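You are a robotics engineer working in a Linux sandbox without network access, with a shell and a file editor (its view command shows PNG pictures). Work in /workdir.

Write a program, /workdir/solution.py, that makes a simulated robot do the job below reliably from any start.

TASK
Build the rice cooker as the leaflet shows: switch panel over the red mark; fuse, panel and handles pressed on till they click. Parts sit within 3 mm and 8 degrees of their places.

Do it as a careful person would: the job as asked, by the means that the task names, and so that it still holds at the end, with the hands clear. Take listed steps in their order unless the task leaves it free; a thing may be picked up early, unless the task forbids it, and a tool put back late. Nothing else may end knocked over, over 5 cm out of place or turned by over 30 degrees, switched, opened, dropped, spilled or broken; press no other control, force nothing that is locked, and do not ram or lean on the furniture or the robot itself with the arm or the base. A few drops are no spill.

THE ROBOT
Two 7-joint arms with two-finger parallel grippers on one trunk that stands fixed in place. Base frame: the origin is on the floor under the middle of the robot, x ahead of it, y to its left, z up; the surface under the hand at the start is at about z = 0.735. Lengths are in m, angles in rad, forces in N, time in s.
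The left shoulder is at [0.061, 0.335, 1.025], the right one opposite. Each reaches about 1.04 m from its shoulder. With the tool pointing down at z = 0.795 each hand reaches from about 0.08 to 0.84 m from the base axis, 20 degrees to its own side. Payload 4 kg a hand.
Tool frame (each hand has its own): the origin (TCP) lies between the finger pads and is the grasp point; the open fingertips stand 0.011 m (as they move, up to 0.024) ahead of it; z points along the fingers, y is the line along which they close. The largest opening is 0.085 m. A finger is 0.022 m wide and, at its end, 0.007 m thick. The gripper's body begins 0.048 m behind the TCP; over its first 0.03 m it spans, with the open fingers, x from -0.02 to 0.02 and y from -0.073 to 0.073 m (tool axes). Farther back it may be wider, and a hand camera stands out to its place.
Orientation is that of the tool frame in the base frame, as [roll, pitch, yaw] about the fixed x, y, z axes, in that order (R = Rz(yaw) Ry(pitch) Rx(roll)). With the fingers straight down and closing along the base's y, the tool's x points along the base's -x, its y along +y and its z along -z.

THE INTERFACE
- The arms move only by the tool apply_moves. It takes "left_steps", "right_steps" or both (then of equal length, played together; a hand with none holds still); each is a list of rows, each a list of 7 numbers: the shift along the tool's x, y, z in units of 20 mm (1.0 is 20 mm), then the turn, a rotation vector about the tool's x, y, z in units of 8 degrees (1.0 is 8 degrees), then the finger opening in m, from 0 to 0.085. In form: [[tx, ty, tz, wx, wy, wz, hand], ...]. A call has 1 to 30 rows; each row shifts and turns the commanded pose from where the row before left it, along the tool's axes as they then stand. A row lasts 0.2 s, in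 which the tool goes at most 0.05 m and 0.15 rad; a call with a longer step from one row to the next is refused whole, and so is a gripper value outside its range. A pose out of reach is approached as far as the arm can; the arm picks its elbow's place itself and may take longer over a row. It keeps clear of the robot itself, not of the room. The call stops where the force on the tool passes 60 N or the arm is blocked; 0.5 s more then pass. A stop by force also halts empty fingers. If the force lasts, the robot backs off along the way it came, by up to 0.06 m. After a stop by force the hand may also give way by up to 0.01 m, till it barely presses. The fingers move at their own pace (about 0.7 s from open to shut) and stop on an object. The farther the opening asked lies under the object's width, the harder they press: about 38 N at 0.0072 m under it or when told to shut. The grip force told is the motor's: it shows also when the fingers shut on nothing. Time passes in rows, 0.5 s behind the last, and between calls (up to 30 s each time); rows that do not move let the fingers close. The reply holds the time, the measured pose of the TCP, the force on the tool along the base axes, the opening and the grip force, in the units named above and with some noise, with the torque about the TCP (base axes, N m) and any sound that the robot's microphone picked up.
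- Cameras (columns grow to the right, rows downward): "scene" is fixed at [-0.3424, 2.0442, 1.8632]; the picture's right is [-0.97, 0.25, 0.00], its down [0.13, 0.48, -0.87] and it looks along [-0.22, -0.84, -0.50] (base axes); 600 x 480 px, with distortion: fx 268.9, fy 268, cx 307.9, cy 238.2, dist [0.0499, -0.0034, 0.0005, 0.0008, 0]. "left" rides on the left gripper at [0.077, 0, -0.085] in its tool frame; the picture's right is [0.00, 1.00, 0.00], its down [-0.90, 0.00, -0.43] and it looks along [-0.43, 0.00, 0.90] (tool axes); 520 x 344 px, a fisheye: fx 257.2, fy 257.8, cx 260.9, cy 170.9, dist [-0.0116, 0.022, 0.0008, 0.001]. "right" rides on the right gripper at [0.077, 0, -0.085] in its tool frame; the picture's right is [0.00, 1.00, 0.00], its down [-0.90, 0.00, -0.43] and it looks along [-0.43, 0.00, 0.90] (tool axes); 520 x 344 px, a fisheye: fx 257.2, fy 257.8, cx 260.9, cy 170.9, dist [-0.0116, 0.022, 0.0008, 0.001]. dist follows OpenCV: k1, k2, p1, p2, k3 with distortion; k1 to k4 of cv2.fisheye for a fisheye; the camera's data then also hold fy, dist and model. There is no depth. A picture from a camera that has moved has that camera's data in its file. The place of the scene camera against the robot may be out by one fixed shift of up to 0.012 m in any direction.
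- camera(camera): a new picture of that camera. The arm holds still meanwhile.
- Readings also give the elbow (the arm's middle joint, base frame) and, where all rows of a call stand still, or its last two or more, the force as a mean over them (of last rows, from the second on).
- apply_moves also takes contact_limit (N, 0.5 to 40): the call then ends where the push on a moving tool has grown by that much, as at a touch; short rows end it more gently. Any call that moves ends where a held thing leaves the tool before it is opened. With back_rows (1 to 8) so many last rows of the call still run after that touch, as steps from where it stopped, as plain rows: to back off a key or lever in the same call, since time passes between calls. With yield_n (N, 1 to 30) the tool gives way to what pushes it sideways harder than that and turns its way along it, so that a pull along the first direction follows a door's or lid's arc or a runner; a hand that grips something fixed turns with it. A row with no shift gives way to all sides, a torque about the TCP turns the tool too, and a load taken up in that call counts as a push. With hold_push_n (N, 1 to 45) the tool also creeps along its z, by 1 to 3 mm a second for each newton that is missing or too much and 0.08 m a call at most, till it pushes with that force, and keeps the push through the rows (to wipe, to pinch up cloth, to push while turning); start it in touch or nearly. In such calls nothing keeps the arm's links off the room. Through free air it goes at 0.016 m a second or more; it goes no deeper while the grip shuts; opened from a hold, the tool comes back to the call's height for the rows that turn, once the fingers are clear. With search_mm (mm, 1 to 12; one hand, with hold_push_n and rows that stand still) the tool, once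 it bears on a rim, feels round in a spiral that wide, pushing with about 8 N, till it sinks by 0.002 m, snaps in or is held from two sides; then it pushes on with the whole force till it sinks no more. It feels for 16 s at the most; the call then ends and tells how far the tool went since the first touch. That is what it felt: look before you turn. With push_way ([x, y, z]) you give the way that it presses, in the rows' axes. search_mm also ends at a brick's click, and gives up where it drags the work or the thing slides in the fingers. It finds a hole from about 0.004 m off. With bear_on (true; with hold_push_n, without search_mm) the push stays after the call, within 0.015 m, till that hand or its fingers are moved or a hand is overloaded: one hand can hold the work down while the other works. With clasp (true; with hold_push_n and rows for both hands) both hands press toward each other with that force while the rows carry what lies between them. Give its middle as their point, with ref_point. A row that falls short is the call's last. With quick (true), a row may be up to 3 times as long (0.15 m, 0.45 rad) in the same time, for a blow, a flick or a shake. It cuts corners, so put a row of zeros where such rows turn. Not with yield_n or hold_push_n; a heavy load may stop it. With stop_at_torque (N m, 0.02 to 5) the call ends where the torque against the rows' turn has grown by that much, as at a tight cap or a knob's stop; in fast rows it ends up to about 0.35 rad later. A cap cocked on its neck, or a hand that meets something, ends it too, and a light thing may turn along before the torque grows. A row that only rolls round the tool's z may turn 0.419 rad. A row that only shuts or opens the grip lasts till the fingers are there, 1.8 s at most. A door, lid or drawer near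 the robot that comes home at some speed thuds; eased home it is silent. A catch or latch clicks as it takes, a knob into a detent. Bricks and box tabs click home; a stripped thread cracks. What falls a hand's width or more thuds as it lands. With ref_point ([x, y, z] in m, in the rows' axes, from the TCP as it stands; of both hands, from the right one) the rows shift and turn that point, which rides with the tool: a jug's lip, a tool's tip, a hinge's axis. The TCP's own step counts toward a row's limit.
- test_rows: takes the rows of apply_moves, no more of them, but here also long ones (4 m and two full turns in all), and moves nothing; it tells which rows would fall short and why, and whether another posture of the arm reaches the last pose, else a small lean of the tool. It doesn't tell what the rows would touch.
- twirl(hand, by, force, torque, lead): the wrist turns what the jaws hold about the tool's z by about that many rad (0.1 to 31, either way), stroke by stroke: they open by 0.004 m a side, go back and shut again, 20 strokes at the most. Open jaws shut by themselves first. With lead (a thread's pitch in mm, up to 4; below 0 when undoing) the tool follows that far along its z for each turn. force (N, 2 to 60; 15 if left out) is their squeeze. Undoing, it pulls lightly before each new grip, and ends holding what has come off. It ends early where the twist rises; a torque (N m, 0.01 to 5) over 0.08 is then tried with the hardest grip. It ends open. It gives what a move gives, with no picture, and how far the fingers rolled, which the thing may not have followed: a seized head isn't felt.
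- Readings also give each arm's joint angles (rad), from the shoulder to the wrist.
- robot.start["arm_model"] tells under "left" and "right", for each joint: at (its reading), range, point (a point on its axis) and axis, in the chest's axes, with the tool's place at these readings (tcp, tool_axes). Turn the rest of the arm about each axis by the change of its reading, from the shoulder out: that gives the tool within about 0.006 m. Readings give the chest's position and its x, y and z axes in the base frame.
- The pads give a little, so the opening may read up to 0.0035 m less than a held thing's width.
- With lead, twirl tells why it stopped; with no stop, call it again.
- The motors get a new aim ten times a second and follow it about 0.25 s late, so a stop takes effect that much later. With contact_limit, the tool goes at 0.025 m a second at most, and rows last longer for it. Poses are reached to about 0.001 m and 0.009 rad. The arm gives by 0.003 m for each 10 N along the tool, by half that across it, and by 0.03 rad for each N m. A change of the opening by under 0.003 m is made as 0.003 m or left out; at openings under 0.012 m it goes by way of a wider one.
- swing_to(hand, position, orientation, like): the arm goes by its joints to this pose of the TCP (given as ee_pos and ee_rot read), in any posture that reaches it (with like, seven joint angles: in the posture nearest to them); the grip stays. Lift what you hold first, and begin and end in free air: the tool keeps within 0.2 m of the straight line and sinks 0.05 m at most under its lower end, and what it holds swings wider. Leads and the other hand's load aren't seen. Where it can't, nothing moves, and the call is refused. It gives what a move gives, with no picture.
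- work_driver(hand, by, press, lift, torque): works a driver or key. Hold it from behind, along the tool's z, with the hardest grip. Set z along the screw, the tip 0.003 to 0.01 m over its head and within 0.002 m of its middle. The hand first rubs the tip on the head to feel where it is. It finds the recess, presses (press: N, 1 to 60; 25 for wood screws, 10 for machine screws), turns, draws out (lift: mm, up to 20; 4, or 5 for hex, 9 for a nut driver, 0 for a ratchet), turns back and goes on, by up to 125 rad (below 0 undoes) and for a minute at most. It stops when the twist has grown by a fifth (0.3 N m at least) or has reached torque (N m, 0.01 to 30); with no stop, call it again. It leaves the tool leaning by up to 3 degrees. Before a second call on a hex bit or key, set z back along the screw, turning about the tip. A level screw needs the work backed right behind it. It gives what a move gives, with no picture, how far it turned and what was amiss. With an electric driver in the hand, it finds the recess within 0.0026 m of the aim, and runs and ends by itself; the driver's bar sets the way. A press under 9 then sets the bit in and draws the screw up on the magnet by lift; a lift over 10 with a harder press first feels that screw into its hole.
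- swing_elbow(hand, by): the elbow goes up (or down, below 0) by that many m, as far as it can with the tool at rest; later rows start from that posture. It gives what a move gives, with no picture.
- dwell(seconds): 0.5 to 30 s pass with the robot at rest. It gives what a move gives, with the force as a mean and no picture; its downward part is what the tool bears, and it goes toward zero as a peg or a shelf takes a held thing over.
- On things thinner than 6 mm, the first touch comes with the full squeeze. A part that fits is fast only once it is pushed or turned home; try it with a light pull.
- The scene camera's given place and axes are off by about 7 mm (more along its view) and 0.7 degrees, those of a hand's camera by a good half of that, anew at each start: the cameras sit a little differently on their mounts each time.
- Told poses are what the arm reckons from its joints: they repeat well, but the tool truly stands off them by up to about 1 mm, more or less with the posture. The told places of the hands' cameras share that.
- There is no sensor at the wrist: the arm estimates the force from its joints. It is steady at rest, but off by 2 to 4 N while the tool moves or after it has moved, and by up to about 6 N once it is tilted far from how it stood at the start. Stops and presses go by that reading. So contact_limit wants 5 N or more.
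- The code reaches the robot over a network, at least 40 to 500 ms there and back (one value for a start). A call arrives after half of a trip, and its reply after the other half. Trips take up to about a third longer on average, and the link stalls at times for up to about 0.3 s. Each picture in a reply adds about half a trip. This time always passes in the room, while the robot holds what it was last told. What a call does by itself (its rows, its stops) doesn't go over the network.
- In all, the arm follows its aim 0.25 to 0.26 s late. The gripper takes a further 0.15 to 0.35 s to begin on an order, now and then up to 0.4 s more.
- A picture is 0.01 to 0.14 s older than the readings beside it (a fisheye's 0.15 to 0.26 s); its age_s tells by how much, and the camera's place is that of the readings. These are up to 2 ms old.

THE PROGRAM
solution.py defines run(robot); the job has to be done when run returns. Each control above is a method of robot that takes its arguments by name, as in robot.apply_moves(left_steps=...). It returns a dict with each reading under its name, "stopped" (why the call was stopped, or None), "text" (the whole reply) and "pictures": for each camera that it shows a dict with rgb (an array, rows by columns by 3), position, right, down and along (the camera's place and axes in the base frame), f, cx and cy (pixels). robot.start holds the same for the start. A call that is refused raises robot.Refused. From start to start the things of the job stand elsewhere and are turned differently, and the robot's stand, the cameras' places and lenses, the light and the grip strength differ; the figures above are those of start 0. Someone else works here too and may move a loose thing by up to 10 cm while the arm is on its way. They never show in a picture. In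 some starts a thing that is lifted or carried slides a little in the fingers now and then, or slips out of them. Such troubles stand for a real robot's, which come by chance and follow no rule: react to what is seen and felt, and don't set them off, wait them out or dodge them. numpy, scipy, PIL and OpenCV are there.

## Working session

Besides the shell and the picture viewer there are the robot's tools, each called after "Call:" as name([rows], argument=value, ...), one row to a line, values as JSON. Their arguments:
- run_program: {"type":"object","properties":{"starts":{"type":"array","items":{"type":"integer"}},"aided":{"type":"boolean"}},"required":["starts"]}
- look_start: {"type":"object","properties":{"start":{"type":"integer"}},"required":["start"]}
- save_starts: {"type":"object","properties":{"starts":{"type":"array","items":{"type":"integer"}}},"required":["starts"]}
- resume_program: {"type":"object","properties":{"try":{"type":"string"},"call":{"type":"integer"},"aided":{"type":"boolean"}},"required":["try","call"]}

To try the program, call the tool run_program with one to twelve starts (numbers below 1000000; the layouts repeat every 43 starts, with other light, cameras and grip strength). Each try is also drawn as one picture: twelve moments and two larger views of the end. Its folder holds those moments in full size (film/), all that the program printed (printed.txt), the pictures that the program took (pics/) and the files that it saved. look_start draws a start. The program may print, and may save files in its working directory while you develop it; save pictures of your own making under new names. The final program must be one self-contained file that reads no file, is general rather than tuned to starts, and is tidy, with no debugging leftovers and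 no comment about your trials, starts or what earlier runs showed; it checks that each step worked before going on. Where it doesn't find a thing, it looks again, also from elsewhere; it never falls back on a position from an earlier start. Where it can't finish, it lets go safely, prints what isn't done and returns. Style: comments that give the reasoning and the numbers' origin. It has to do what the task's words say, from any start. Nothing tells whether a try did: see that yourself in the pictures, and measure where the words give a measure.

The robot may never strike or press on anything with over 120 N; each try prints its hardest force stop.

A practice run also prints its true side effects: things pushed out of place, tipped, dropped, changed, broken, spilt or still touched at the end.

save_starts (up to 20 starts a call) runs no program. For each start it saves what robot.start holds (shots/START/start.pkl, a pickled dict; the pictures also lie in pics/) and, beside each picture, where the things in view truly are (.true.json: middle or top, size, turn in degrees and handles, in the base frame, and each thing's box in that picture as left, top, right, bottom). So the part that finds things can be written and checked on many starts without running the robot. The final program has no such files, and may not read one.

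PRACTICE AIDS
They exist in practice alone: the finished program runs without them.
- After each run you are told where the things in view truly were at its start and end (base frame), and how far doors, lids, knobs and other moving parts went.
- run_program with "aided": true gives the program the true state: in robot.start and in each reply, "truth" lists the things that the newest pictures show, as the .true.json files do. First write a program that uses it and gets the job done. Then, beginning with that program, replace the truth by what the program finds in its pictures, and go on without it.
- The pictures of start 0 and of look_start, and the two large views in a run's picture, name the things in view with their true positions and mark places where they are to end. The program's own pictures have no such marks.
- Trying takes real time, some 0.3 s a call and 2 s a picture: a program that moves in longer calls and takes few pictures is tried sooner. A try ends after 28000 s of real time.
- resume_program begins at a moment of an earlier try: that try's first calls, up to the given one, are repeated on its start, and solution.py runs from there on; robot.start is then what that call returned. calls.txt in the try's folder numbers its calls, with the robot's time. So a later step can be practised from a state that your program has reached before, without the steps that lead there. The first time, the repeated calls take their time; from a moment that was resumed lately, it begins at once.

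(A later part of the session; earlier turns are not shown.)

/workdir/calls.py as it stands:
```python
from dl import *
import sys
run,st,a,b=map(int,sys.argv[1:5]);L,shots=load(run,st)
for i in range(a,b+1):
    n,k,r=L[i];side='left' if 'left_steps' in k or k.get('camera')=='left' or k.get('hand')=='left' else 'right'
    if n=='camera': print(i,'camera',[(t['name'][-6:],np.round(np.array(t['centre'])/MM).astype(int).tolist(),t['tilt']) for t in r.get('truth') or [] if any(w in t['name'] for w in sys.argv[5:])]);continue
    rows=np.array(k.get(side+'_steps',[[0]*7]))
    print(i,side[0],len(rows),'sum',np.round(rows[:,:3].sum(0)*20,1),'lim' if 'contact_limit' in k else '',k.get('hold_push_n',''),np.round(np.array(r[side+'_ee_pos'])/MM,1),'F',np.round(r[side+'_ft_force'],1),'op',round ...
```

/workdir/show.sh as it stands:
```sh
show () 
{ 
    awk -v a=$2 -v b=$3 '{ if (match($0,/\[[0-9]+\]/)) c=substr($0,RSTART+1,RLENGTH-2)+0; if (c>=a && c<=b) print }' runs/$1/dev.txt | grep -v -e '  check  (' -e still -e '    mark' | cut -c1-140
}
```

```bash
cd /workdir && sed -n 266,292p src/p5_job.py; cat src/p4_plan.py
```

```text
            fit = settle(thing, [shot], others, 12 * MM, 20 * DEG)
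        note("loose", thing, fit, before, shot)  #dev
        if fit.count < PLENTY / 2:                        # a neighbour hides it
            thing.pose = before
        elif not borne_out(thing, fit, [shot], others):
            thing.pose = before
            raise Trouble(f"the {thing.kind.name} is not where it was")

    def refit_host(self, host, shot):
        """Fit the part that takes the next one; it slides easily on the mat."""
        before, shifts = host.pose, np.linspace(-12, 12, 21) * MM
        fit = refit(host, [shot], self.around(host), HOST_DOUBT,
                    {0: shifts, 1: shifts, 5: np.linspace(-6, 6, 9) * DEG})
        note("host", host, fit, before, shot)  #dev
        if fit.share < CONVINCING or fit.count < PLENTY / 2:
            host.pose = before
            if fit.count > PLENTY:                        # else the load hides it
                raise Trouble(f"the {host.kind.name} is not where it was")

    def refit_load(self, hand, shot):
        """A large load may have swung or slid in its grip. A small one is mostly hidden by the
        fingers, but they centre it."""
        thing, axes = hand.load, shot.tool[:3, :3]
        before = thing.pose = shot.tool @ hand.hold
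        if thing.kind not in LARGE:
            note("load", thing, refine([thing], [shot], self.around(thing), np.r_[0, 0.7 * MM, 0, 0, 0, 0.7 * DEG], axes, reaches=(3, 2, 1.5)), before, shot, axes)  #dev
            thing.pose = before  #dev


# ---------------------------------------------------------------- ways through the room

WIDE_BERTH = 18 * MM    # kept from everything on the way over the bench
SPARE = 0.2             # rad that a plan leaves each joint short of its limit
OVER_ALL = 140 * MM     # the tool point's height at which the fingers clear the shell by as much


class Bench:
    """All that is known to stand on and around the bench."""

    def __init__(self, hands):
        self.hands, self.furniture, self.things = hands, [], []
        self.mat = self.corners = None                    # the mat's pose, and the area to search

    def furnish(self, mat):
        self.mat, self.corners = mat, mat[:2, 3] + np.array([(-0.38, -0.38), (0.22, 0.38)])
        self.furniture = [Thing(WALL, mat), Thing(NEXT_PLACE, mat), Thing(LEAFLET, mat @ LEAFLET_ON_MAT)]

    def besides(self, *things):
        return [thing for thing in self.things if thing not in things]

    def above(self, x, y, z, heading):
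        """A pose of the tool over the mat; from its middle in mm, heading in degrees."""
        return self.mat @ frame(np.array([x, y, z]) * MM, tool_axes(heading * DEG))

    def home(self, hand):
        """Where a hand waits while the other one works: aside, but far enough out that the
        upper arm does not stand upright, where the shoulder's joints line up."""
        return self.above(-200, 520, 170, -90) if hand.side == "left" else self.above(-225, -250, 170, 90)

    def gap(self, hand, poses, balls, ignore=None):
        """The least distance (up to 30 mm) of these balls, riding on the tool, from anything."""
        poses = np.array(poses)
        points = (balls[:, :3] @ poses[:, :3, :3].transpose(0, 2, 1) + poses[:, None, :3, 3]).reshape(-1, 3)
        radii = np.tile(balls[:, 3], len(poses))
        idle = [Thing(IDLE_HAND, frame(self.home(other)[:3, 3])) for other in self.hands if other is not hand]
        least = min(30 * MM, (points[:, 2] - radii).min() - BENCH_Z)
        for thing in self.besides(ignore) + self.furniture + idle:
            local = carry(inverse(thing.pose), points)
            near = np.maximum(thing.kind.low - local, local - thing.kind.high).max(1) - radii < least
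            if near.any():
                # Parts may stand close to the wall, which is drawn 10 mm too near: it needs less berth.
                least = min(least, (thing.distance(points[near]) - radii[near]).min() * (6 if thing.kind is WALL else 1))
        return least

    def follow(self, hand, angles, poses, spare):
        """The joint angles after these poses, or None if a joint or the wall is in the way."""
        if np.linalg.norm(hand.chain.wrist(np.array(poses)), axis=1).max() > STRETCH + 3 * MM:
            return None
        result = hand.chain.follow(angles, poses, spare)
        if result and self.furniture[0].distance(result[1]).min() > 70 * MM:
            return result[0]
        return None

    def way(self, hand, start, angles, goal, opening, load=None, hold=None, spare=SPARE, berth=WIDE_BERTH):
        """Legs (up, over, down) as low as is safe, and the joint angles at their end; or None."""
        balls = hand_balls(opening)
        if load:
            balls = np.vstack([balls, np.c_[carry(hold, load.kind.skin), np.zeros(len(load.kind.skin))]])

        def clear(first, last, laps, margin):
            return self.gap(hand, [first] + glide(first, last, laps, 12 * MM), balls, load) >= margin

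        tight = min(0.5 * MM, self.gap(hand, [start, goal], balls, load) - 0.5 * MM)
        # A load is carried low, where a slip does least harm. An empty hand goes over the tallest
        # part, since someone may have moved it.
        lowest = min(start[2, 3], goal[2, 3]) if load else BENCH_Z + OVER_ALL
        for laps in (0, 1, -1):
            if self.follow(hand, angles, [*map(hand.chain.drawn_in, glide(start, goal, laps))], spare) is None:
                continue
            for level in np.arange(lowest, BENCH_Z + 0.36, 15 * MM):
                first, last = (hand.chain.drawn_in(raised(pose, max(level - pose[2, 3], 0)))
                               for pose in (start, goal))
                if not (clear(first, last, laps, berth) and clear(start, first, 0, tight)
                        and clear(last, goal, 0, tight)):
                    continue
                legs = [glide(start, first), [*map(hand.chain.drawn_in, glide(first, last, laps))],
                        glide(last, goal)]
                legs = [leg for leg, before in zip(legs, (start, first, last))
                        if not np.allclose(leg[-1], before, atol=1e-4)]
                end = self.follow(hand, angles, sum(legs, [start]), spare)
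                if end is not None:
                    return legs, end
        return None


# ---------------------------------------------------------------- choosing hand and grip

ROOMY = 1.5             # the crowding of a hand that has 3.5 mm of room
HOVER = 45 * MM         # from this far above its grip the hand looks at a part once more
Grip = namedtuple("Grip", "pose width opening cost")      # pose: the tool's, in the part's frame
Move = namedtuple("Move", "thing hand grip goal")
TURNED = [np.eye(3), ON_SIDE, ON_SIDE.T, ON_SIDE @ ON_SIDE]       # the rests that a part is turned to


def up_of(pose):
    """Which of its own axes points up."""
    axis = np.abs(pose[2, :3]).argmax()
    return tuple(np.sign(pose[2, axis]) * np.eye(3)[axis] + 0)


def levelled(pose):
    """The axes of a part that leans on something, once it lies flat."""
    up = pose[:3, :3] @ up_of(pose)
    return turn(unit(np.cross(up, Z)) * np.arccos(min(up[2], 1))) @ pose[:3, :3]


def level_grips(kind, pinch, up):
    """Fingertip places, tool axes and costs for lifting a part and setting it down as it is.
    The hand leans only about the line along which the fingers close, so the pads stay flat."""
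    heights = kind.skin @ up
    for y, lean in itertools.product((pinch.direction, -pinch.direction), (0, 7, -7, 14, -14, 21, -21, 28, -28)):
        z = -np.cos(lean * DEG) * up - np.sin(lean * DEG) * np.cross(y, up)
        # The leaning pad's lower corner goes as deep as the bite allows.
        lowest = max(heights.max() - kind.bite, heights.min() + 1.5 * MM)
        depth = heights.max() - lowest - PAD * abs(np.sin(lean * DEG))
        if depth > 2.5 * MM:
            # The pad's middle line crosses the pinch half way down the gripped stretch.
            crossing = pinch.point + (heights.max() - depth / 2 - pinch.point @ up) * up
            yield crossing - z * depth / 2 / (z @ up), y, z, pinch.cost + abs(lean) / 20


def tipping_grips(kind, pinch, up, up_after):
    """The same for a quarter turn: the hand leans by about half of it at either end."""
    for y, lean in itertools.product((pinch.direction, -pinch.direction), (35, 40, 45, 50, 55)):
        z = -np.cos(lean * DEG) * up - np.sin(lean * DEG) * up_after
        lowest = [max((kind.skin @ axis).max() - 25 * MM, (kind.skin @ axis).min() + 1.5 * MM)
                  + PAD * abs(np.cross(y, z) @ axis) for axis in (up, up_after)]
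        yield np.linalg.solve([up, up_after, y], [*lowest, pinch.point @ y]), y, z, 0


@cache
def grips(kind, up, up_after):
    """The grips for lifting a part with one of its axes up and setting it down with the same
    or the next one up."""
    up, up_after, found = np.array(up), np.array(up_after), []
    for pinch in kind.pinches:
        slant = max(abs(pinch.direction @ up), abs(pinch.direction @ up_after))
        if pinch.cost and abs((pinch.point - kind.middle) @ up) > 4.5 * MM:
            continue
        if slant < 0.1 and up @ up_after > 0.5:
            options = level_grips(kind, pinch, up)
        elif slant < 0.1 and up @ up_after > -0.5 and not pinch.cost:
            options = tipping_grips(kind, pinch, up, up_after)
        elif kind is POT and up @ Z > 0.5 < up_after @ Z:
            z = unit(np.cross(pinch.direction, np.cross(pinch.direction, Z)))
            options = [(pinch.point, side * pinch.direction, z, 0) for side in (1, -1)]
        else:
            continue
        opening = min(pinch.width + kind.spare, OPEN)
        balls = hand_balls(opening)
        for tip, y, z, cost in options:
            pose = frame(tip - tip_ahead(pinch.width) * z, np.array([np.cross(y, z), y, z]).T)
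            if (kind.distance(carry(pose, balls[:, :3])) - balls[:, 3]).min() > 1 * MM:
                found.append(Grip(pose, pinch.width, opening, cost))
    return found


@contextmanager
def supposing(thing, pose):
    """For planning: the thing stands at this pose meanwhile."""
    before, thing.pose = thing.pose, pose
    try:
        yield
    finally:
        thing.pose = before


class Planner:
    def __init__(self, bench):
        self.bench = bench

    def crowding(self, hand, thing, pose, opening):
        """The cost of bringing the fingers straight down to this pose: nil with 8 mm of room."""
        balls = hand_balls(opening)
        if self.bench.gap(hand, [pose], balls, thing) < 0.5 * MM:
            return np.inf
        gap = self.bench.gap(hand, [raised(pose, h * MM) for h in (6, 14, 24, 34, 45, 60, 80)], balls, thing)
        return np.inf if gap < 1.5 * MM else max(8 * MM - gap, 0) / (3 * MM)

    def blindness(self, thing, pose, grip):
        """The cost of a grip over which the camera cannot see a small part at this pose."""
        camera = carry(raised(pose @ grip.pose, HOVER), CAMERA)
        line = carry(pose, thing.kind.middle) - camera
        run = min(other.hit(camera, unit(line)[None])[0] for other in self.bench.besides(thing))
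        # The last 12 mm may pass through the pin or the blade that takes the part.
        return 3 * (thing.kind not in LARGE and run < np.linalg.norm(line) - 12 * MM)

    def strain(self, hand, poses, hover):
        """The cost of the arm's posture over each of these poses: nil with 40 mm of leeway."""
        leeway = np.minimum(hand.chain.leeway(poses), hand.chain.leeway(raised(poses, hover)))
        return np.where(leeway > 4 * MM, np.maximum(1 - leeway / (40 * MM), 0), np.inf)

    def liftable(self, thing, crowded=np.inf):
        """Whether a hand gets at the thing where it lies, less crowded than that."""
        up = up_of(thing.pose)
        return any(self.strain(hand, thing.pose @ grip.pose, HOVER) < np.inf
                   and self.crowding(hand, thing, thing.pose @ grip.pose, grip.opening) < crowded
                   for grip in grips(thing.kind, up, up) for hand in self.bench.hands)

    def visit(self, hand, start, angles, end, hover, *held):
        """The joint angles after going over this pose, down to it and up again; or None."""
        above = raised(end, hover)
        way = self.bench.way(hand, start, angles, above, *held)
        return way and self.bench.follow(hand, way[1], glide(above, end) + glide(end, above), SPARE)

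    def moves(self, thing, goals, hover=HOVER, extra=0):
        """The moves that bring the thing to one of the goals in one grip: the best for each goal,
        the cheapest first. Room and joints are checked only for those that come to the top.
        The goals have the same side up; extra is what each costs of itself."""
        options = grips(thing.kind, up_of(thing.pose), up_of(goals[0]))
        if not options:
            return
        picks = thing.pose @ np.array([grip.pose for grip in options])
        puts = np.array(goals)[:, None] @ np.array([grip.pose for grip in options])
        swings = np.array([apart(thing.pose, goal)[1] for goal in goals])
        queue = []
        for side, hand in enumerate(self.bench.hands):
            costs = ((0.2 * swings + extra)[:, None] + self.strain(hand, puts, hover) + self.strain(hand, picks, HOVER)
                     + [grip.cost + 0.1 * apart(hand.aim, pick)[1] for grip, pick in zip(options, picks)])
            queue += [(costs[goal, grip], False, side, goal, grip) for goal, grip in np.argwhere(costs < np.inf)]
        heapq.heapify(queue)

        @cache
        def pick_crowding(hand, grip):
            return self.crowding(hand, thing, picks[grip], options[grip].opening)

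        @cache
        def lifted(hand, grip):
            return self.visit(hand, hand.aim, hand.angles, picks[grip], HOVER, options[grip].opening)

        done, failures = set(), 0
        while queue and failures < 40:
            cost, checked, side, goal, grip = heapq.heappop(queue)
            hand, put, width = self.bench.hands[side], puts[goal, grip], options[grip].width
            if goal in done or pick_crowding(hand, grip) == np.inf:
                continue
            if not checked:
                cost += pick_crowding(hand, grip) + self.crowding(hand, thing, put, width + thing.kind.release)
                cost += sum(self.blindness(thing, pose, options[grip]) for pose in (thing.pose, goals[goal]))
                if cost < np.inf:
                    heapq.heappush(queue, (cost, True, side, goal, grip))
            elif lifted(hand, grip) is not None:
                angles = self.visit(hand, raised(picks[grip], HOVER), lifted(hand, grip), put, hover,
                                    width, thing, inverse(options[grip].pose))
                if angles is not None and self.bench.way(hand, raised(put, hover), angles, self.bench.home(hand), width):
                    done.add(goal)
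                    yield Move(thing, hand, options[grip], goals[goal])
                else:
                    failures += 1

    def free_spots(self, thing):
        """Places on the bench with room around them, best where both hands reach well."""
        grid = np.array(list(itertools.product(range(-260, 121, 20), range(-280, 301, 20), [10]))) * MM
        places = carry(self.bench.mat, grid)
        # The hands need 70 mm around the base for their work.
        room = np.min([np.linalg.norm((places - other.middle)[:, :2], axis=1) - other.kind.high[0]
                       - (70 * MM if other.kind is BASE and thing.kind in LARGE else 0)
                       if other.kind in LARGE else other.distance(places)
                       for other in self.bench.besides(thing) + self.bench.furniture], axis=0)
        room -= thing.kind.high[0] if thing.kind in LARGE else thing.kind.reach
        far = np.max([np.linalg.norm(places - hand.chain.shoulder, axis=1) for hand in self.bench.hands], axis=0)
        worth = np.minimum(room, 70 * MM) - 0.15 * far - 0.1 * np.linalg.norm(places - thing.middle, axis=1)
        spots = []
        for index in np.argsort(-worth):
            if room[index] > 12 * MM and all(np.linalg.norm(places[index, :2] - spot) > 70 * MM for spot in spots):
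                spots.append(places[index, :2])
        return spots[:8]

    def set_downs(self, thing, rest):
        """Moves that lay the thing on a free spot, resting as given."""
        headings = np.arange(0, 360, 30) * DEG
        goals = [resting(thing.kind, *spot, heading, rest) for spot in self.free_spots(thing) for heading in headings]
        return self.moves(thing, goals, extra=0.7 * (np.arange(len(goals)) // len(headings))) if goals else iter(())

    def chain(self, thing, seats, hover, shifts):
        """The first move of a chain that seats the thing: quarter turns until it is the right way
        up, with so many plain shifts among them, and then the move to the seat. Or None."""
        def turns_left(axes):
            return min(1 - np.dot(up_of(axes), up_of(seat)) for seat in seats)

        start = thing.pose
        if turns_left(start) == 0 and shifts == 0:
            return next(self.moves(thing, [seat for seat in seats if up_of(seat) == up_of(start)], hover), None)
        options = [(rest, shifts) for rest in TURNED if turns_left(rest) == turns_left(start) - 1]
        if shifts:
            options.insert(0, (levelled(start), shifts - 1))
        for rest, shifts_left in options:
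            for move in itertools.islice(self.set_downs(thing, rest), 14):
                with supposing(thing, move.goal):
                    if self.chain(thing, seats, hover, shifts_left):
                        return move
        return None

    def clearing(self, thing):
        """A move that takes a loose neighbour out of the way of a thing that is hemmed in."""
        loose = [other for other in self.bench.besides(thing) if other.host is None and other.kind is not BASE]
        for other in sorted(loose, key=lambda other: other.distance(thing.middle[None])[0])[:4]:
            with supposing(other, raised(other.pose, -1)):
                if not self.liftable(thing):
                    continue
            for move in itertools.islice(self.set_downs(other, levelled(other.pose)), 40):
                with supposing(other, move.goal):
                    if self.liftable(thing, ROOMY):
                        return move
        return None

    def next_move(self, thing, seats, hover):
        liftable = self.liftable(thing)
        for shifts in range(3 if liftable else 0):
            move = self.chain(thing, seats, hover, shifts)
            if move:
                return move
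        move = None if liftable else self.clearing(thing)
        if move is None:
            raise Trouble(f"no grip brings the {thing.kind.name} to its seat")
        return move
```

```bash
cd /workdir && cat src/p0_head.py src/p1_shapes.py
```

```text
"""Build the rice cooker of the leaflet, part by part.

The program keeps a model of the bench: every part is a few boxes and tubes with a pose.
The hand cameras find the parts by their outlines and colours, and each pose is fitted
anew just before the part is gripped or something is put on it. A small planner chooses
hand, grip and way so that nothing is touched; a part that lies on its side, or that no
single grip can bring to its seat, is first stood on a free spot of the bench. Every part
is looked at in its seat before the next one is fetched.

Lengths are in metres (MM turns millimetres into them), poses are 4 x 4 matrices in the
robot's base frame.
"""
import copy
import heapq
import itertools
from collections import Counter, namedtuple
from contextlib import contextmanager, suppress
from functools import cache, cached_property

import cv2
import numpy as np
from scipy.spatial.transform import Rotation

MM = 0.001
DEG = np.pi / 180
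X, Y, Z = np.eye(3)
BENCH_Z = 0.735                       # the top of the bench, as the task gives it


class Trouble(Exception):
    """A step did not come off; the text says what was seen or felt."""


# ---------------------------------------------------------------- poses

def turn(vector):
    """The rotation matrix of a rotation vector."""
    return cv2.Rodrigues(np.asarray(vector, float))[0]


def turn_vector(matrix):
    return Rotation.from_matrix(matrix).as_rotvec()


def frame(origin=(0, 0, 0), axes=np.eye(3)):
    pose = np.eye(4)
    pose[:3, :3], pose[:3, 3] = axes, origin
    return pose


def spin(angle):
    return frame(axes=turn(angle * Z))


def raised(pose, height):
    return frame(height * Z) @ pose


def inverse(pose):
    return frame(-pose[:3, :3].T @ pose[:3, 3], pose[:3, :3].T)


def carry(pose, points):
    """Points given in the pose's own axes, in the outer frame."""
    return points @ pose[:3, :3].T + pose[:3, 3]


def nudged(pose, step, axes, pivot):
    """The pose shifted by step[:3] and turned about the pivot by step[3:], both in these axes."""
    rotation = turn(axes @ step[3:])
    return frame(pivot - rotation @ pivot + axes @ step[:3], rotation) @ pose


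def apart(a, b):
    """The distance and the angle between two poses."""
    cosine = (np.trace(a[:3, :3].T @ b[:3, :3]) - 1) / 2
    return np.linalg.norm(a[:3, 3] - b[:3, 3]), np.arccos(np.clip(cosine, -1, 1))


def unit(vectors):
    return vectors / (np.linalg.norm(vectors, axis=-1, keepdims=True) + 1e-12)


def polar(radius, degrees):
    return radius * np.cos(degrees * DEG), radius * np.sin(degrees * DEG)


# ---------------------------------------------------------------- shapes (built from millimetres)
# An edge sample is a row of seven numbers: a point, the tangent there, and a polarity:
# +1 where the inside of the outline is the brighter side, -1 the darker, 0 if it varies.

def line(start, end, polarity=0):
    start, end = np.array(start) * MM, np.array(end) * MM
    count = int(np.clip(np.linalg.norm(end - start) / (2 * MM), 3, 16))
    share = (np.arange(count)[:, None] + 1) / (count + 1)
    return np.c_[start + share * (end - start), np.tile([*unit(end - start), polarity], (count, 1))]


def circle(radius, z, at=(0, 0), polarity=0):
    count = int(np.clip(3 * radius, 12, 90))
    angle = np.arange(count) * 2 * np.pi / count
    cos, sin, one = np.cos(angle), np.sin(angle), np.ones(count)
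    return np.c_[np.c_[at[0] + radius * cos, at[1] + radius * sin, z * one] * MM,
                 -sin, cos, 0 * one, polarity * one]


def rectangle(xs, ys, z, polarity=0):
    corners = [(xs[0], ys[0], z), (xs[1], ys[0], z), (xs[1], ys[1], z), (xs[0], ys[1], z)]
    return np.vstack([line(corners[i - 1], corners[i], polarity) for i in range(4)])


def slab(low, high, eye, rays):
    """Where rays enter and leave the space between two values of each coordinate."""
    rays = np.where(np.abs(rays) < 1e-9, 1e-9, rays)
    first, second = (low - eye) / rays, (high - eye) / rays
    return np.minimum(first, second), np.maximum(first, second)


SKIN = 0.3 * MM     # rays meet a solid this far under its surface, so it does not hide its own edges


class Box:
    def __init__(self, xs, ys, zs):
        self.spans = [sorted(xs), sorted(ys), sorted(zs)]
        self.low, self.high = np.array(self.spans).T * MM

    def distance(self, points):
        out = np.maximum(self.low - points, points - self.high)
        return np.linalg.norm(np.maximum(out, 0), axis=1) + np.minimum(out.max(1), 0)

    def hit(self, eye, rays):
        """How far each ray goes before it meets the solid."""
        enter, leave = slab(self.low + SKIN, self.high - SKIN, eye, rays)
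        enter, leave = enter.max(1), leave.min(1)
        return np.where((enter < leave) & (leave > 0), enter, np.inf)

    def top(self, polarity):
        xs, ys, zs = self.spans
        return rectangle(xs, ys, zs[1], polarity)

    def edges(self):
        xs, ys, zs = self.spans
        return np.vstack([rectangle(xs, ys, z) for z in zs]
                         + [line((x, y, zs[0]), (x, y, zs[1])) for x in xs for y in ys])


class Tube:
    """An upright cylinder, with a bore or without."""

    def __init__(self, radius, zs, bore=0, at=(0, 0)):
        self.sizes = radius, zs, at
        self.radius, self.bore, self.at = radius * MM, bore * MM, np.array(at) * MM
        self.low = np.r_[self.at - self.radius, zs[0] * MM]
        self.high = np.r_[self.at + self.radius, zs[1] * MM]

    def distance(self, points):
        radius = np.linalg.norm(points[:, :2] - self.at, axis=1)
        across = np.maximum(radius - self.radius, self.bore - radius if self.bore else -1)
        along = np.maximum(self.low[2] - points[:, 2], points[:, 2] - self.high[2])
        return (np.hypot(np.maximum(across, 0), np.maximum(along, 0))
                + np.minimum(np.maximum(across, along), 0))

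    def _within(self, radius, eye, rays):
        offset = eye[:2] - self.at
        square = (rays[:, :2] ** 2).sum(1) + 1e-12
        middle = -rays[:, :2] @ offset / square
        rest = middle ** 2 - (offset @ offset - radius ** 2) / square
        half = np.where(rest > 0, np.sqrt(np.abs(rest)), -np.inf)
        return middle - half, middle + half

    def hit(self, eye, rays):
        enter, leave = slab(self.low[2] + SKIN, self.high[2] - SKIN, eye[2], rays[:, 2])
        near, far = self._within(self.radius - SKIN, eye, rays)
        enter, leave = np.maximum(enter, near), np.minimum(leave, far)
        if self.bore:
            near, far = self._within(self.bore + SKIN, eye, rays)
            enter = np.where((near < enter) & (enter < far), far, enter)
        return np.where((enter < leave) & (leave > 0), enter, np.inf)

    def edges(self):
        radius, zs, at = self.sizes
        return np.vstack([circle(radius, z, at) for z in zs])

    def flanks(self, eye):
        """The two straight lines of its outline, seen from the eye."""
        radius, zs, at = self.sizes
        offset = eye[:2] - self.at
        heading = np.arctan2(offset[1], offset[0])
        spread = np.arccos(min(1, self.radius / np.linalg.norm(offset)))
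        feet = [np.add(at, polar(radius, (heading + side * spread) / DEG)) for side in (-1, 1)]
        return np.vstack([line((*foot, zs[0]), (*foot, zs[1])) for foot in feet])


Pinch = namedtuple("Pinch", "point direction width cost")
Mark = namedtuple("Mark", "normal light dark channel contrast size")


class Kind:
    """A sort of part, upright, with the origin in the middle of its underside.

    solids:  what the hand must keep clear of, and what hides other things
    edges:   what the cameras see of it; flanked are the tubes whose sides show as well
    alike:   the turns that leave it the same; a round part has them in steps of 15 degrees
    pinches: where the fingers may close
    bite:    how far under its top the fingertips may reach, in mm
    rests:   the ways it can lie on the bench besides upright
    spare:   how much wider than the part the fingers come down, in mm
    release: how far they open to let it go, in mm
    marks:   what tells apart the faces that its outline leaves alike
    """

    def __init__(self, name, solids, edges, colour, folds, pinches=(), bite=0, spare=12, release=6,
                 flanked=(), flips=False, rests=(), marks=()):
        self.name, self.solids, self.colour = name, solids, colour
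        self.flanked, self.marks = flanked, marks
        self.edges = np.vstack(edges)
        self.low = np.min([solid.low for solid in solids], axis=0)
        self.high = np.max([solid.high for solid in solids], axis=0)
        self.middle = np.r_[0, 0, self.high[2] / 2]
        self.folds, self.round, self.rests = folds, folds == ROUND, [np.eye(3), *rests]
        self.alike = [spin(2 * np.pi * i / folds) for i in range(folds)]
        if flips:
            over = frame(2 * self.middle, turn(np.pi * X))
            self.alike += [pose @ over for pose in self.alike]
        self.pinches, self.bite, self.spare, self.release = pinches, bite * MM, spare * MM, release * MM
        self.skin = np.vstack([solid.edges()[::2, :3] for solid in solids])
        self.reach = np.linalg.norm(self.skin - self.middle, axis=1).max()
        cloud = np.random.default_rng(0).uniform(self.low, self.high, (3000, 3))
        self.core = cloud[self.distance(cloud) < -0.5 * MM][:80]

    def distance(self, points):
        return np.min([solid.distance(points) for solid in self.solids], axis=0)


ROUND = 24
RED, GREEN = 0, 1
ON_SIDE, ON_END = turn(np.pi / 2 * X), turn(np.pi / 2 * Y)
HEADINGS = range(0, 360, 15)
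PIN_CIRCLE = [polar(42, angle) for angle in (90, 210, 330)]
SOCKET = polar(44, 30)
THERMOSTAT = polar(44, 150)
FRONT_BLADE, FRONT_LEDGE = 91.8, 6      # radius of the blade, height of the ledge under it
SIDE_BLADE, SIDE_LEDGE = 95, 68


def pinch(x, y, degrees, width, cost=0):
    return Pinch(np.array([x, y, 0]) * MM, np.array([*polar(1, degrees), 0]), width * MM, cost)


def across(width):
    """Pinches through the axis of a round part."""
    return [pinch(0, 0, angle, width) for angle in HEADINGS if angle < 180]


def on_wall(inner, outer):
    """Pinches with one finger on either side of a ring."""
    return [pinch(*polar((inner + outer) / 2, angle), angle, outer - inner) for angle in HEADINGS]


def under_flange(wall, flange, overhang, width, lean):
    """Pinches on a flanged rim. Upright pads would touch the flange alone, and the pot would
    swing about it; so they lean until the outer fingertip props the wall below."""
    pinches = []
    for angle in HEADINGS:
        out = np.array([*polar(1, angle), 0])
        direction = np.cos(lean * DEG) * out - np.sin(lean * DEG) * Z
        tip = wall * out + (flange - overhang / np.tan(lean * DEG)) * Z - width / 2 * direction
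        pinches.append(Pinch(tip * MM, direction, width * MM, 0))
    return pinches


def patch(xs, ys, zs):
    return np.array(list(itertools.product(xs, ys, zs))) * MM


def block(name, length, width, height, colour, folds, **more):
    """Pinches through the middle, and 5 mm off it to keep the fingers farther from something."""
    box = Box((-length / 2, length / 2), (-width / 2, width / 2), (0, height))
    pinches = [Pinch((height / 2 * Z + offset) * MM, axis, size * MM, 0.3 * offset.any())
               for axis, size in ((X, length), (Y, width), (Z, height))
               for offset in (0 * X, *(5 * np.eye(3)), *(-5 * np.eye(3))) if offset @ axis == 0]
    return Kind(name, [box], [box.edges()], colour, folds, pinches, **more)


# All sizes were triangulated from close pictures of the parts.
# The base's red mark, the shell's front ledge and the switch arm's bar point along -y.
SOCKET_BOX = Box((SOCKET[0] - 16.4, SOCKET[0] + 16.4), (SOCKET[1] - 9.4, SOCKET[1] + 9.4), (8, 14))
BASE = Kind(
    "base",
    [Tube(81, (0, 8)), Tube(81, (8, 16), 72), Tube(76.5, (16, 26), 72), Tube(4.8, (8, 26)),
     Tube(8, (8, 18.7), at=THERMOSTAT), *[Tube(3, (8, 18), at=pin) for pin in PIN_CIRCLE],
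     SOCKET_BOX,
     Box((-9.5, -5.5), (-62, -50), (8, 18)), Box((5.5, 9.5), (-62, -50), (8, 18))],
    [circle(72.1, 25.9, polarity=-1), circle(72, 8.8, polarity=1), circle(81, 15.9),
     circle(3.6, 26, polarity=1), circle(8, 18.7, THERMOSTAT, 1),
     *[circle(2.2, 18, pin, 1) for pin in PIN_CIRCLE], SOCKET_BOX.top(1)],
    "dark", 1)
POST_TUBE = Tube(7.6, (0, 22), 3.3)
POST = Kind("ceramic post", [POST_TUBE], [POST_TUBE.edges(), circle(3.4, 20.7)], "pale", ROUND,
            across(15.2), bite=15, flanked=[POST_TUBE], flips=True, rests=[ON_SIDE])
LETTERS = patch(range(-10, 11), (-1.5, 0, 1.5), [16])
FUSE = block("thermal fuse", 26, 12, 16, "orange", 2, bite=8, rests=[ON_SIDE, ON_END],
             marks=[Mark(Z, LETTERS, LETTERS, RED, 0.17, 3 * MM)])
LEVER = Kind(
    "switch arm", [Tube(11, (0, 8), 5.5), Box((-4.5, 4.5), (-67, -9), (0, 8))],
    [circle(11, 8), circle(6.3, 8, polarity=-1), line((-4.5, -12, 8), (-4.5, -67, 8)),
     line((4.5, -67, 8), (4.5, -12, 8)), line((-4.5, -67, 8), (4.5, -67, 8))],
    "pale", 1, [pinch(0, -28, 0, 9), pinch(0, -42, 0, 9, 1), pinch(0, -55, 0, 9, 2),
                *[pinch(0, 0, angle, 22, 2.5) for angle in (0, 15, -15)]], bite=6)
SPRING_TUBE = Tube(8, (0, 12), 6)
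SPRING = Kind("sensor spring", [SPRING_TUBE], [circle(8.05, z, polarity=1) for z in (1, 11.3)],
              "gold", ROUND, across(16), bite=9, flanked=[SPRING_TUBE], flips=True, rests=[ON_SIDE])
# A flat pad, 22 mm wide, meets the plate's bore 8.3 mm from its middle.
PLATE = Kind(
    "heating plate", [Tube(60, (11, 19), 13.8), *[Tube(3, (0, 11), at=pin) for pin in PIN_CIRCLE]],
    [circle(60.2, 19.3), circle(60, 11), circle(13.8, 18.3), *[circle(4.2, 19, pin) for pin in PIN_CIRCLE]],
    "pale", 3, on_wall(8.3, 60), bite=9, spare=8)
SENSOR_TUBE = Tube(12.4, (0, 16))
DOT = Mark(Z, patch((-6, 6), (-6, 6), [16]), patch((-1, 1), (-1, 1), [16]), GREEN, 0.3, 7 * MM)
SENSOR = Kind("pot sensor", [SENSOR_TUBE], [SENSOR_TUBE.edges(), circle(3.8, 16, polarity=-1)], "pale", ROUND,
              across(24.8), bite=9, flanked=[SENSOR_TUBE], rests=[ON_SIDE], marks=[DOT])
SHELL_TUBE = Tube(81, (0, 100), 77)
LEDGES = [Box((-20.5, 20.5), (-100, -80), (0, FRONT_LEDGE)),
          *[Box((80 * s, 102 * s), (-15.3, 15.3), (SIDE_LEDGE - 4, SIDE_LEDGE)) for s in (-1, 1)]]
BLADES = [Box((-10, 10), (-FRONT_BLADE - 2, -FRONT_BLADE + 2), (FRONT_LEDGE, 20.6)),
          *[Box((SIDE_BLADE * s - 2.2, SIDE_BLADE * s + 2.2), (-10, 10), (SIDE_LEDGE, 78.6)) for s in (-1, 1)]]
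SHELL = Kind(
    "shell", [SHELL_TUBE, *LEDGES, *BLADES],
    [circle(81, 100, polarity=1), circle(77, 99.7, polarity=-1), circle(81, 0), circle(77, 1),
     *[box.top(-1) for box in LEDGES], *[box.top(1) for box in BLADES]],
    "pale", 1, on_wall(76.2, 81), bite=20, spare=20, flanked=[SHELL_TUBE])
LAMPS = Mark(-Y, patch((-12, -10, 10, 12), [-8], (46, 48)), patch((-19, -2, 2, 19), [-8], (46, 48)), GREEN, 0.4, 8 * MM)
SLOT = Mark(-Z, patch((-19, -17, 17, 19), (-1, 1), [0]), patch((-7, -3, 3, 7), (-1, 1), [0]), RED, 0.3, 8 * MM)
PANEL = block("switch panel", 46, 16, 56, "red", 1, bite=20, rests=[ON_SIDE, ON_END], marks=[LAMPS, SLOT])
HANDLE = block("side handle", 46, 22, 17, "dark", 2, bite=11, rests=[ON_SIDE, ON_END], marks=[SLOT])
POT_TUBE = Tube(71.8, (7, 88), 68.7)
POT = Kind(
    "inner pot", [POT_TUBE, Tube(77, (86, 89.4), 70), Tube(69, (0, 10))],
    [circle(76.8, 89.4, polarity=1), circle(68.8, 88, polarity=-1), circle(72, 8), circle(68.9, 9.9)],
    "dark", ROUND, under_flange(71.8, 86, 4.3, 8.4, 25), spare=24, release=11, flanked=[POT_TUBE])
KNOB_TUBE = Tube(15, (31, 42))
LID = Kind(
    "lid", [Tube(66, (0, 8)), Tube(78, (8, 10.6)), Tube(55, (10, 17)), Tube(30, (17, 22)),
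            Tube(7, (22, 31)), KNOB_TUBE],
    [circle(78, 10.2), circle(15.2, 42)], "pale", ROUND, across(30), bite=12, spare=16,
    flanked=[KNOB_TUBE])

COUNTS = {SHELL: 1, BASE: 1, POT: 1, LID: 1, PLATE: 1,
          PANEL: 1, FUSE: 1, LEVER: 1, HANDLE: 2, SENSOR: 1, SPRING: 1, POST: 3}
LARGE = [SHELL, BASE, POT, LID, PLATE]
# Where the shut fingers push the parts that have play in their seats: the radius of the face (a
# wall from inside, the knob from outside) and a height so low that the part slides and does not tip.
SHOVES = {SHELL: (77 * MM, 68 * MM), POT: (68.7 * MM, 57 * MM), LID: (-15 * MM, 32 * MM)}
FLOORS = {BASE: 8 * MM, PLATE: 19 * MM}       # level faces on which a dropped part may come to lie


def obstacle(name, solid):
    return Kind(name, [solid], [solid.edges()], None, 1)


# The furniture keeps its place around the middle of the blue mat (x ahead, y to the left).
MAT_HALF = np.array([185, 350]) * MM
WALL = obstacle("wall", Box((-700, 700), (-500, -385), (-100, 900)))
NEXT_PLACE = obstacle("next workplace", Box((-200, 400), (375, 1000), (0, 70)))
LEAFLET = obstacle("leaflet", Box((0, 60), (-215, 215), (0, 340)))
LEAFLET_ON_MAT = frame((178 * MM, 0, 0), turn(37 * DEG * Y))
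IDLE_HAND = obstacle("other hand", Tube(105, (-30, 400)))


class Thing:
    """A part or a piece of furniture. Once it is mounted, it goes along with its host."""

    def __init__(self, kind, pose):
        self.kind, self.host, self.step = kind, None, None
        self.pose = pose
        self.faces_known = not kind.marks

    @property
    def pose(self):
        return self.host.pose @ self._pose if self.host else self._pose

    @pose.setter
    def pose(self, pose):
        self._pose = inverse(self.host.pose) @ pose if self.host else pose

    @property
    def middle(self):
        return carry(self.pose, self.kind.middle)

    def distance(self, points):
        return self.kind.distance(carry(inverse(self.pose), points))

    def hit(self, eye, rays):
        eye, rays = carry(inverse(self.pose), eye), rays @ self.pose[:3, :3]
        enter, leave = slab(self.kind.low, self.kind.high, eye, rays)
        near, length = enter.max(1) < leave.min(1), np.full(len(rays), np.inf)
        if near.any():
            length[near] = np.min([solid.hit(eye, rays[near]) for solid in self.kind.solids], axis=0)
        return length


def resting(kind, x, y, heading, rest=np.eye(3), floor=BENCH_Z):
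    """The pose of a part that rests at the height of the floor, with its middle over x, y."""
    axes = turn(heading * Z) @ rest
    middle = axes @ kind.middle
    return frame((x - middle[0], y - middle[1], floor - (kind.skin @ axes[2]).min()), axes)


# ---------------------------------------------------------------- the gripper

CAMERA = np.array([0.077, 0, -0.085])         # in the tool frame, as the task gives them
CAMERA_AXES = np.array([[0, 1, 0], [-0.9026, 0, -0.4305], [-0.4305, 0, 0.9026]]).T
WRIST = 0.31                                  # from the tool point back to the wrist's middle
PAD = 11 * MM                                 # half a finger's width


def tip_ahead(opening):
    """How far the fingertips stand ahead of the tool point: they swing on 57.5 mm links,
    from 11 mm when open to 24 mm when shut."""
    return np.sqrt(0.0575 ** 2 - (opening / 2 - 0.0055) ** 2) - 0.033


def pad_edges(side):
    """The edges of one open finger's pad that the hand's own camera sees."""
    return np.vstack([line((-10.6, 42.6 * side, -24), (-10.6, 42.6 * side, 6), side),
                      line((-8, 42.6 * side, 9.9), (8, 42.6 * side, 9.9), side),
                      line((11, 44 * side, -26), (11, 44 * side, 6), -side),
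                      line((11, 49.2 * side, -26), (11, 49.2 * side, -3), side),
                      line((11, 44 * side, 6.5), (11, 49 * side, 6.5), side),
                      line((11, 44 * side, -27.2), (11, 49 * side, -27.2), side)])


PADS = Kind("pads", [Box((-8, 8), (45 * side, 48 * side), (-24, 5)) for side in (-1, 1)],
            [pad_edges(side) for side in (-1, 1)], None, 1)


@cache
def hand_balls(opening):
    """Balls (x, y, z, radius) that cover the hand, measured in pictures of one hand by the other.
    The fingers are bare points; all the rest is made some 4 mm too large."""
    half, tip = opening / 2 / MM, tip_ahead(opening) / MM
    balls = [(x, side * (half + y), tip - back, 0)
             for side in (-1, 1) for x in (-11, -4, 4, 11)
             for back, thick in ((0, 7), (5, 9), (11, 11), (18, 13), (26, 14), (36, 15))
             for y in (0, thick)]
    for side, x in itertools.product((-1, 1), (-9, 9)):
        balls += [(x, side * (half + y), tip - 50, 12) for y in (8, 24)]
        balls += [(x, side * y, z, 14) for y, z in ((half / 2 + 42, -58), (60, -80), (30, -60))]
    balls += [(x, y, -60, 13) for x in (-9, 9) for y in (-12, 12)]
    balls += [(0, 0, -85, 30), (-43, -10, -92, 18), (-43, 10, -92, 18), (-43, 0, -108, 22),
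              (82, 0, -98, 27), (55, 0, -115, 18), (60, -25, -148, 29), (60, 25, -148, 29)]
    balls += [(0, 0, z, 44) for z in (-125, -160, -195)]
    balls += [(0, 0, z, 56) for z in (-235, -275, -310)]
    return np.array(balls) * MM


def hand_screens(opening):
    """Boxes that hide from the hand's camera what the fingers and their links hide."""
    half, tip = opening / 2 / MM, tip_ahead(opening) / MM
    boxes = [Box((-21, 21), (-78, 78), (-100, tip - 52))]
    for side in (-1, 1):
        boxes += [Box((-12.5, 12.5), (side * half, side * (half + 15)), (tip - 40, tip + 1.5)),
                  Box((-21, 21), (side * (half - 3), side * (half + 36)), (-60, tip - 36))]
    return boxes
```

```bash
cd /workdir && . ./show.sh; show 025_start89 485 575 | cut -c1-200 | head -80; python calls.py 25 89 493 545 | cut -c1-200
```

```text
  [485] load handle 0.62/86 d[-0. -0. -0.] r[0. 0. 0.] | t-e [ 0.1 -0.3 -0.2] tilt 0
  [485] host shell 0.55/110 d[-0.1 -0.2  0. ] r[0.  0.  0.9] | t-e [0.2 1.1 0. ] tilt 0
  lower 2.0 False
  push 14 False
    [490] apply_moves  {'heard': 'snap'}
  push 18 True
[493] t=904 switch panel SEAT right w46 [ 659. -203.  763.] h90 l14 -> [514. -73. 759.] h-6 l14
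  [503] host shell 0.75/129 d[0.2 2.2 0. ] r[ 0.   0.  -0.8] | t-e [ 0.9 -0.3  0. ] tilt 0
  [512] loose panel 0.84/96 d[-1.1  0.4  0. ] r[0.  0.  1.5] | t-e [-0.   0.2  0. ] tilt 0
  [517] load panel 0.72/96 d[-0.   0.5 -0. ] r[-0.  -0.  -0.2] | t-e [ 0.9 -1.  -0.3] tilt 0
  [523] load panel 0.25/83 d[-0.   0.5  0. ] r[-0.  0. -0.] | t-e [  6.3   0.  -23.5] tilt 84
  [523] host shell 0.74/94 d[ 4.2 -1.   0. ] r[ 0.   0.  -0.6] | t-e [-0.3  0.6  2. ] tilt 1
  lower 24.4 True
  [529] load panel 0.28/96 d[-0.   0.5 -0. ] r[-0.  0.  0.] | t-e [  6.1  -0.7 -23.4] tilt 84
  [529] host shell 0.77/64 d[ 5.9 -1.   0. ] r[ 0.   0.  -0.4] | t-e [0.8 0.6 0. ] tilt 0
  slide 5
  lower 15.2 True
  lower 17.2 True
  lower -0.3 False
  trial [ 0.  -0.9]
  push 14 False
  push 18 False
  push 22 False
  push 27 False
  push 32 False
  push 38 False
the switch panel does not click; looking again
  search switch panel [(0.83, 654, -197, 743, 90), (0.46, 646, -183, 763, 0), (0.4, 647, -178, 758, 90), (0.4, 543, -75, 787, 0)]
  found switch panel 0.83 [ 654. -197.  743.] [0. 1. 0.]
493 r 2 sum [0. 0. 0.]   [615.3  16.9 876. ] F [-0.5  1.2  0.6] op 85.1 0  
494 r 1 sum [ -1.8   0.1 -14. ]   [616.   17.2 890.1] F [-0.5  1.1  0.9] op 58.0 0  
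495 r 30 sum [-49.5  24.7 -14.2]   [523.8 -57.6 890.1] F [0.1 1.8 0.6] op 58.0 0  
496 r 6 sum [  7.1 -21.4  -3.8]   [505.4 -71.7 889.8] F [1.1 0.7 1. ] op 58.0 0  
497 r 1 sum [ 3.5 -0.1 14.5]   [505.7 -71.6 875.1] F [0.1 1.5 1.2] op 58.0 0  
498 camera []
499 r 1 sum [ -3.6  -0.  -14.5]   [505.7 -71.8 890.2] F [1.1 0.2 0.6] op 58.0 0  
500 r 1 sum [-0.1 -0.2  0.1]   [505.7 -71.8 890.3] F [1.2 0.1 0.5] op 58.0 0  
501 r 1 sum [ 6.3 -0.1 25.5]   [505.6 -72.1 863.7] F [1.1 0.8 0.1] op 58.0 0  
502 r 2 sum [0. 0. 0.]   [505.8 -72.4 863.9] F [1.2 1.  0.4] op 58.0 0  
503 camera []
504 r 1 sum [-10.  -0. -40.]   [505.7 -72.9 904.8] F [-0.7  2.8 -1.3] op 58.0 0  
505 r 30 sum [-28.2  78.4   8.8]   [ 633.5 -187.7  903.9] F [-0.5  1.1 -1.1] op 58.0 0  
506 r 6 sum [ 30.7 -13.   -4.7]   [ 659.4 -210.5  904.2] F [ 0.   1.7 -1.4] op 58.0 0  
507 r 1 sum [ 7.3  0.  28.9]   [ 659.7 -210.8  875.1] F [ 0.4  1.6 -0.8] op 58.0 0  
508 camera []
509 r 1 sum [-0.   0.1  0. ]   [ 659.5 -210.9  874.8] F [-0.1  1.7 -0.8] op 58.0 0  
510 r 1 sum [ 8.5  0.1 34.1]   [ 659.8 -210.1  840.1] F [1.1 0.4 1.5] op 58.0 0  
511 r 2 sum [0. 0. 0.]   [ 659.1 -210.3  839.5] F [1.2 0.  1.3] op 58.0 0  
512 camera []
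513 r 4 sum [ 3.4  1.  14.6]   [ 657.9 -210.8  825. ] F [ 1.2  1.8 -0.5] op 58.0 0  
514 r 11 sum [ 7.3 -0.  29.2] lim  [ 658.3 -211.1  794.1] F [ 1.4  1.4 -0.9] op 58.0 0  
515 r 2 sum [0. 0. 0.]   [ 658.2 -211.2  794. ] F [ 1.2  1.3 -0.9] op 46.1 34  
516 r 8 sum [ -5.1  -0.1 -20. ]   [ 658.1 -210.2  814.2] F [-0.5 -0.1 -0.7] op 46.1 34  
517 camera []
518 r 3 sum [ -29.1    0.  -116.4]   [ 657.5 -210.4  934.3] F [ 0.5  1.9 -1.6] op 46.1 35  
519 r 30 sum [-42.6 -73.9   3.8]   [530.1 -91.1 934.3] F [-0.6  0.4  0.5] op 46.1 34  
520 r 6 sum [32.5  6.7 -5.6]   [505.4 -68.6 934.5] F [ 0.6  1.7 -0.4] op 46.1 34  
521 r 2 sum [20.8 -0.  82.9]   [502.5 -68.1 847.6] F [-2.8  1.2 -0.7] op 46.1 32  
522 r 3 sum [-3.1 -0.1 -0.8]   [504.8 -67.8 849.6] F [-4.5  1.8  0.9] op 46.1 32  
523 camera []
524 r 3 sum [-3.3  0.3  5.1]   [510.7 -68.3 845.6] F [-2.9  0.9 -1.9] op 46.1 32  
525 r 27 sum [ 7.1 -0.  28.1] lim  [510.2 -68.5 841.5] F [-1.4  0.9 -0.8] op 46.1 33 stopped in row 6 (right hand): the force 
526 r 4 sum [-0.7  0.  -2.9]   [510.8 -68.6 843.6] F [-2.8  1.9 -1. ] op 46.1 32  
527 r 5 sum [-1.7  0.  -6.8]   [511.1 -68.5 852.1] F [-4.7  2.7 -0.9] op 46.1 32  
528 r 3 sum [ 1.3 -0.1  2.1]   [510.6 -68.2 850.8] F [-4.7  2.4  1.4] op 46.1 32  
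529 camera []
530 r 3 sum [-3.6 -0.   6.8]   [514.6 -69.1 844. ] F [-5.1  1.3 -1. ] op 46.1 32  
531 r 26 sum [ 6.9 -0.  26.9] lim  [514.5 -68.5 832.3] F [-2.6  0.1 -0.2] op 46.1 32 stopped in row 15 (right hand): the forc 
532 r 4 sum [-0.7  0.  -2.9]   [514.6 -68.8 835.2] F [-5.5  1.6  0. ] op 46.1 32  
533 r 3 sum [-1.8  0.3  0.4]   [515.  -68.7 835.4] F [-6.9  1.9  0. ] op 46.1 32  
534 r 18 sum [ 4.7  0.  18.6] lim  [515.7 -68.2 834.3] F [-3.8  2.8  0.7] op 46.1 32 stopped in row 4 (right hand): the force 
535 r 4 sum [-0.7 -0.  -2.9]   [516.7 -69.1 837. ] F [-5.2  1.9  0.9] op 46.1 32  
536 r 3 sum [ 1.  -0.8 -0.6]   [515.7 -69.6 837.6] F [-3.7  1.8  0.2] op 46.1 32  
537 r 20 sum [ 5.1 -0.  20.5] lim  [516.1 -69.5 816.8] F [-0.1  2.7 -0.2] op 46.1 32  
538 r 8 sum [0. 0. 0.]  14 [515.9 -70.1 792.9] F [-5.2 -1.2 12.8] op 46.1 32  
539 r 8 sum [0. 0. 0.]  18 [515.9 -69.9 792.7] F [-7.  -2.1 17.8] op 46.1 32  
540 r 8 sum [0. 0. 0.]  22 [515.5 -69.5 791.6] F [-9.3 -3.4 22. ] op 46.1 33  
541 r 8 sum [0. 0. 0.]  27 [513.5 -68.7 786.5] F [-12.9  -3.2  26.8] op 46.1 33  
542 r 8 sum [0. 0. 0.]  32 [512.7 -67.7 778.3] F [-13.6  -1.8  27.2] op 46.1 32  
543 r 8 sum [0. 0. 0.]  38 [517.9 -67.1 758.6] F [-4.3 -2.6 36.9] op 45.5 31  
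544 r 5 sum [ -44.5    0.3 -174.4]   [515.5 -70.  917.9] F [ 2.4  0.1 -0.5] op 45.5 30  
545 r 30 sum [-39.2  79.3 -12.3]   [ 636.1 -186.1  937.8] F [ 0.5 -0.2 -1.2] op 45.5 30  
```

```bash
cd /workdir && cat see2.py | head -30; python see2.py 25:89:517 25:89:523 25:89:529 25:89:503 && echo ok
```

```text
from see import *
# whole pictures with edge dots of the fitted thing
def whole(s,th,others,scale=1.5,gamma=.8):
    im=cv2.resize((255*(s.rgb[...,::-1]/255)**gamma).astype(np.uint8),None,fx=scale,fy=scale,interpolation=cv2.INTER_CUBIC)
    e=s.edges_of(th,others)
    if len(e):
        px,nm=s.outline(th.pose,e);off,stg=snap(s.tones(th.kind),px,nm,e[:,6],1.5)
        for p,o,g in zip(px,off,stg):
            col=(0,255,0) if abs(o)<1.1 and g>FAINT else (0,0,255) if g<=FAINT else (255,0,255)
            cv2.circle(im,tuple(np.round(((p+.5)*scale-.5)*16).astype(int)),24,col,-1,cv2.LINE_AA,4)
    return im
if __name__=='__main__':
    ims=[]
    for a in sys.argv[1:]:
        run,st,call,*tag=a.split(':')
        s,th,others,n=scene(int(run),int(st),int(call),*tag)
        im=whole(s,th,others);cv2.putText(im,f"{a} {n[8][0]:.2f}",(44,14),0,.5,(0,255,255));ims.append(im)
    cv2.imwrite('v/a.png',mont(ims,2))
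ok
```

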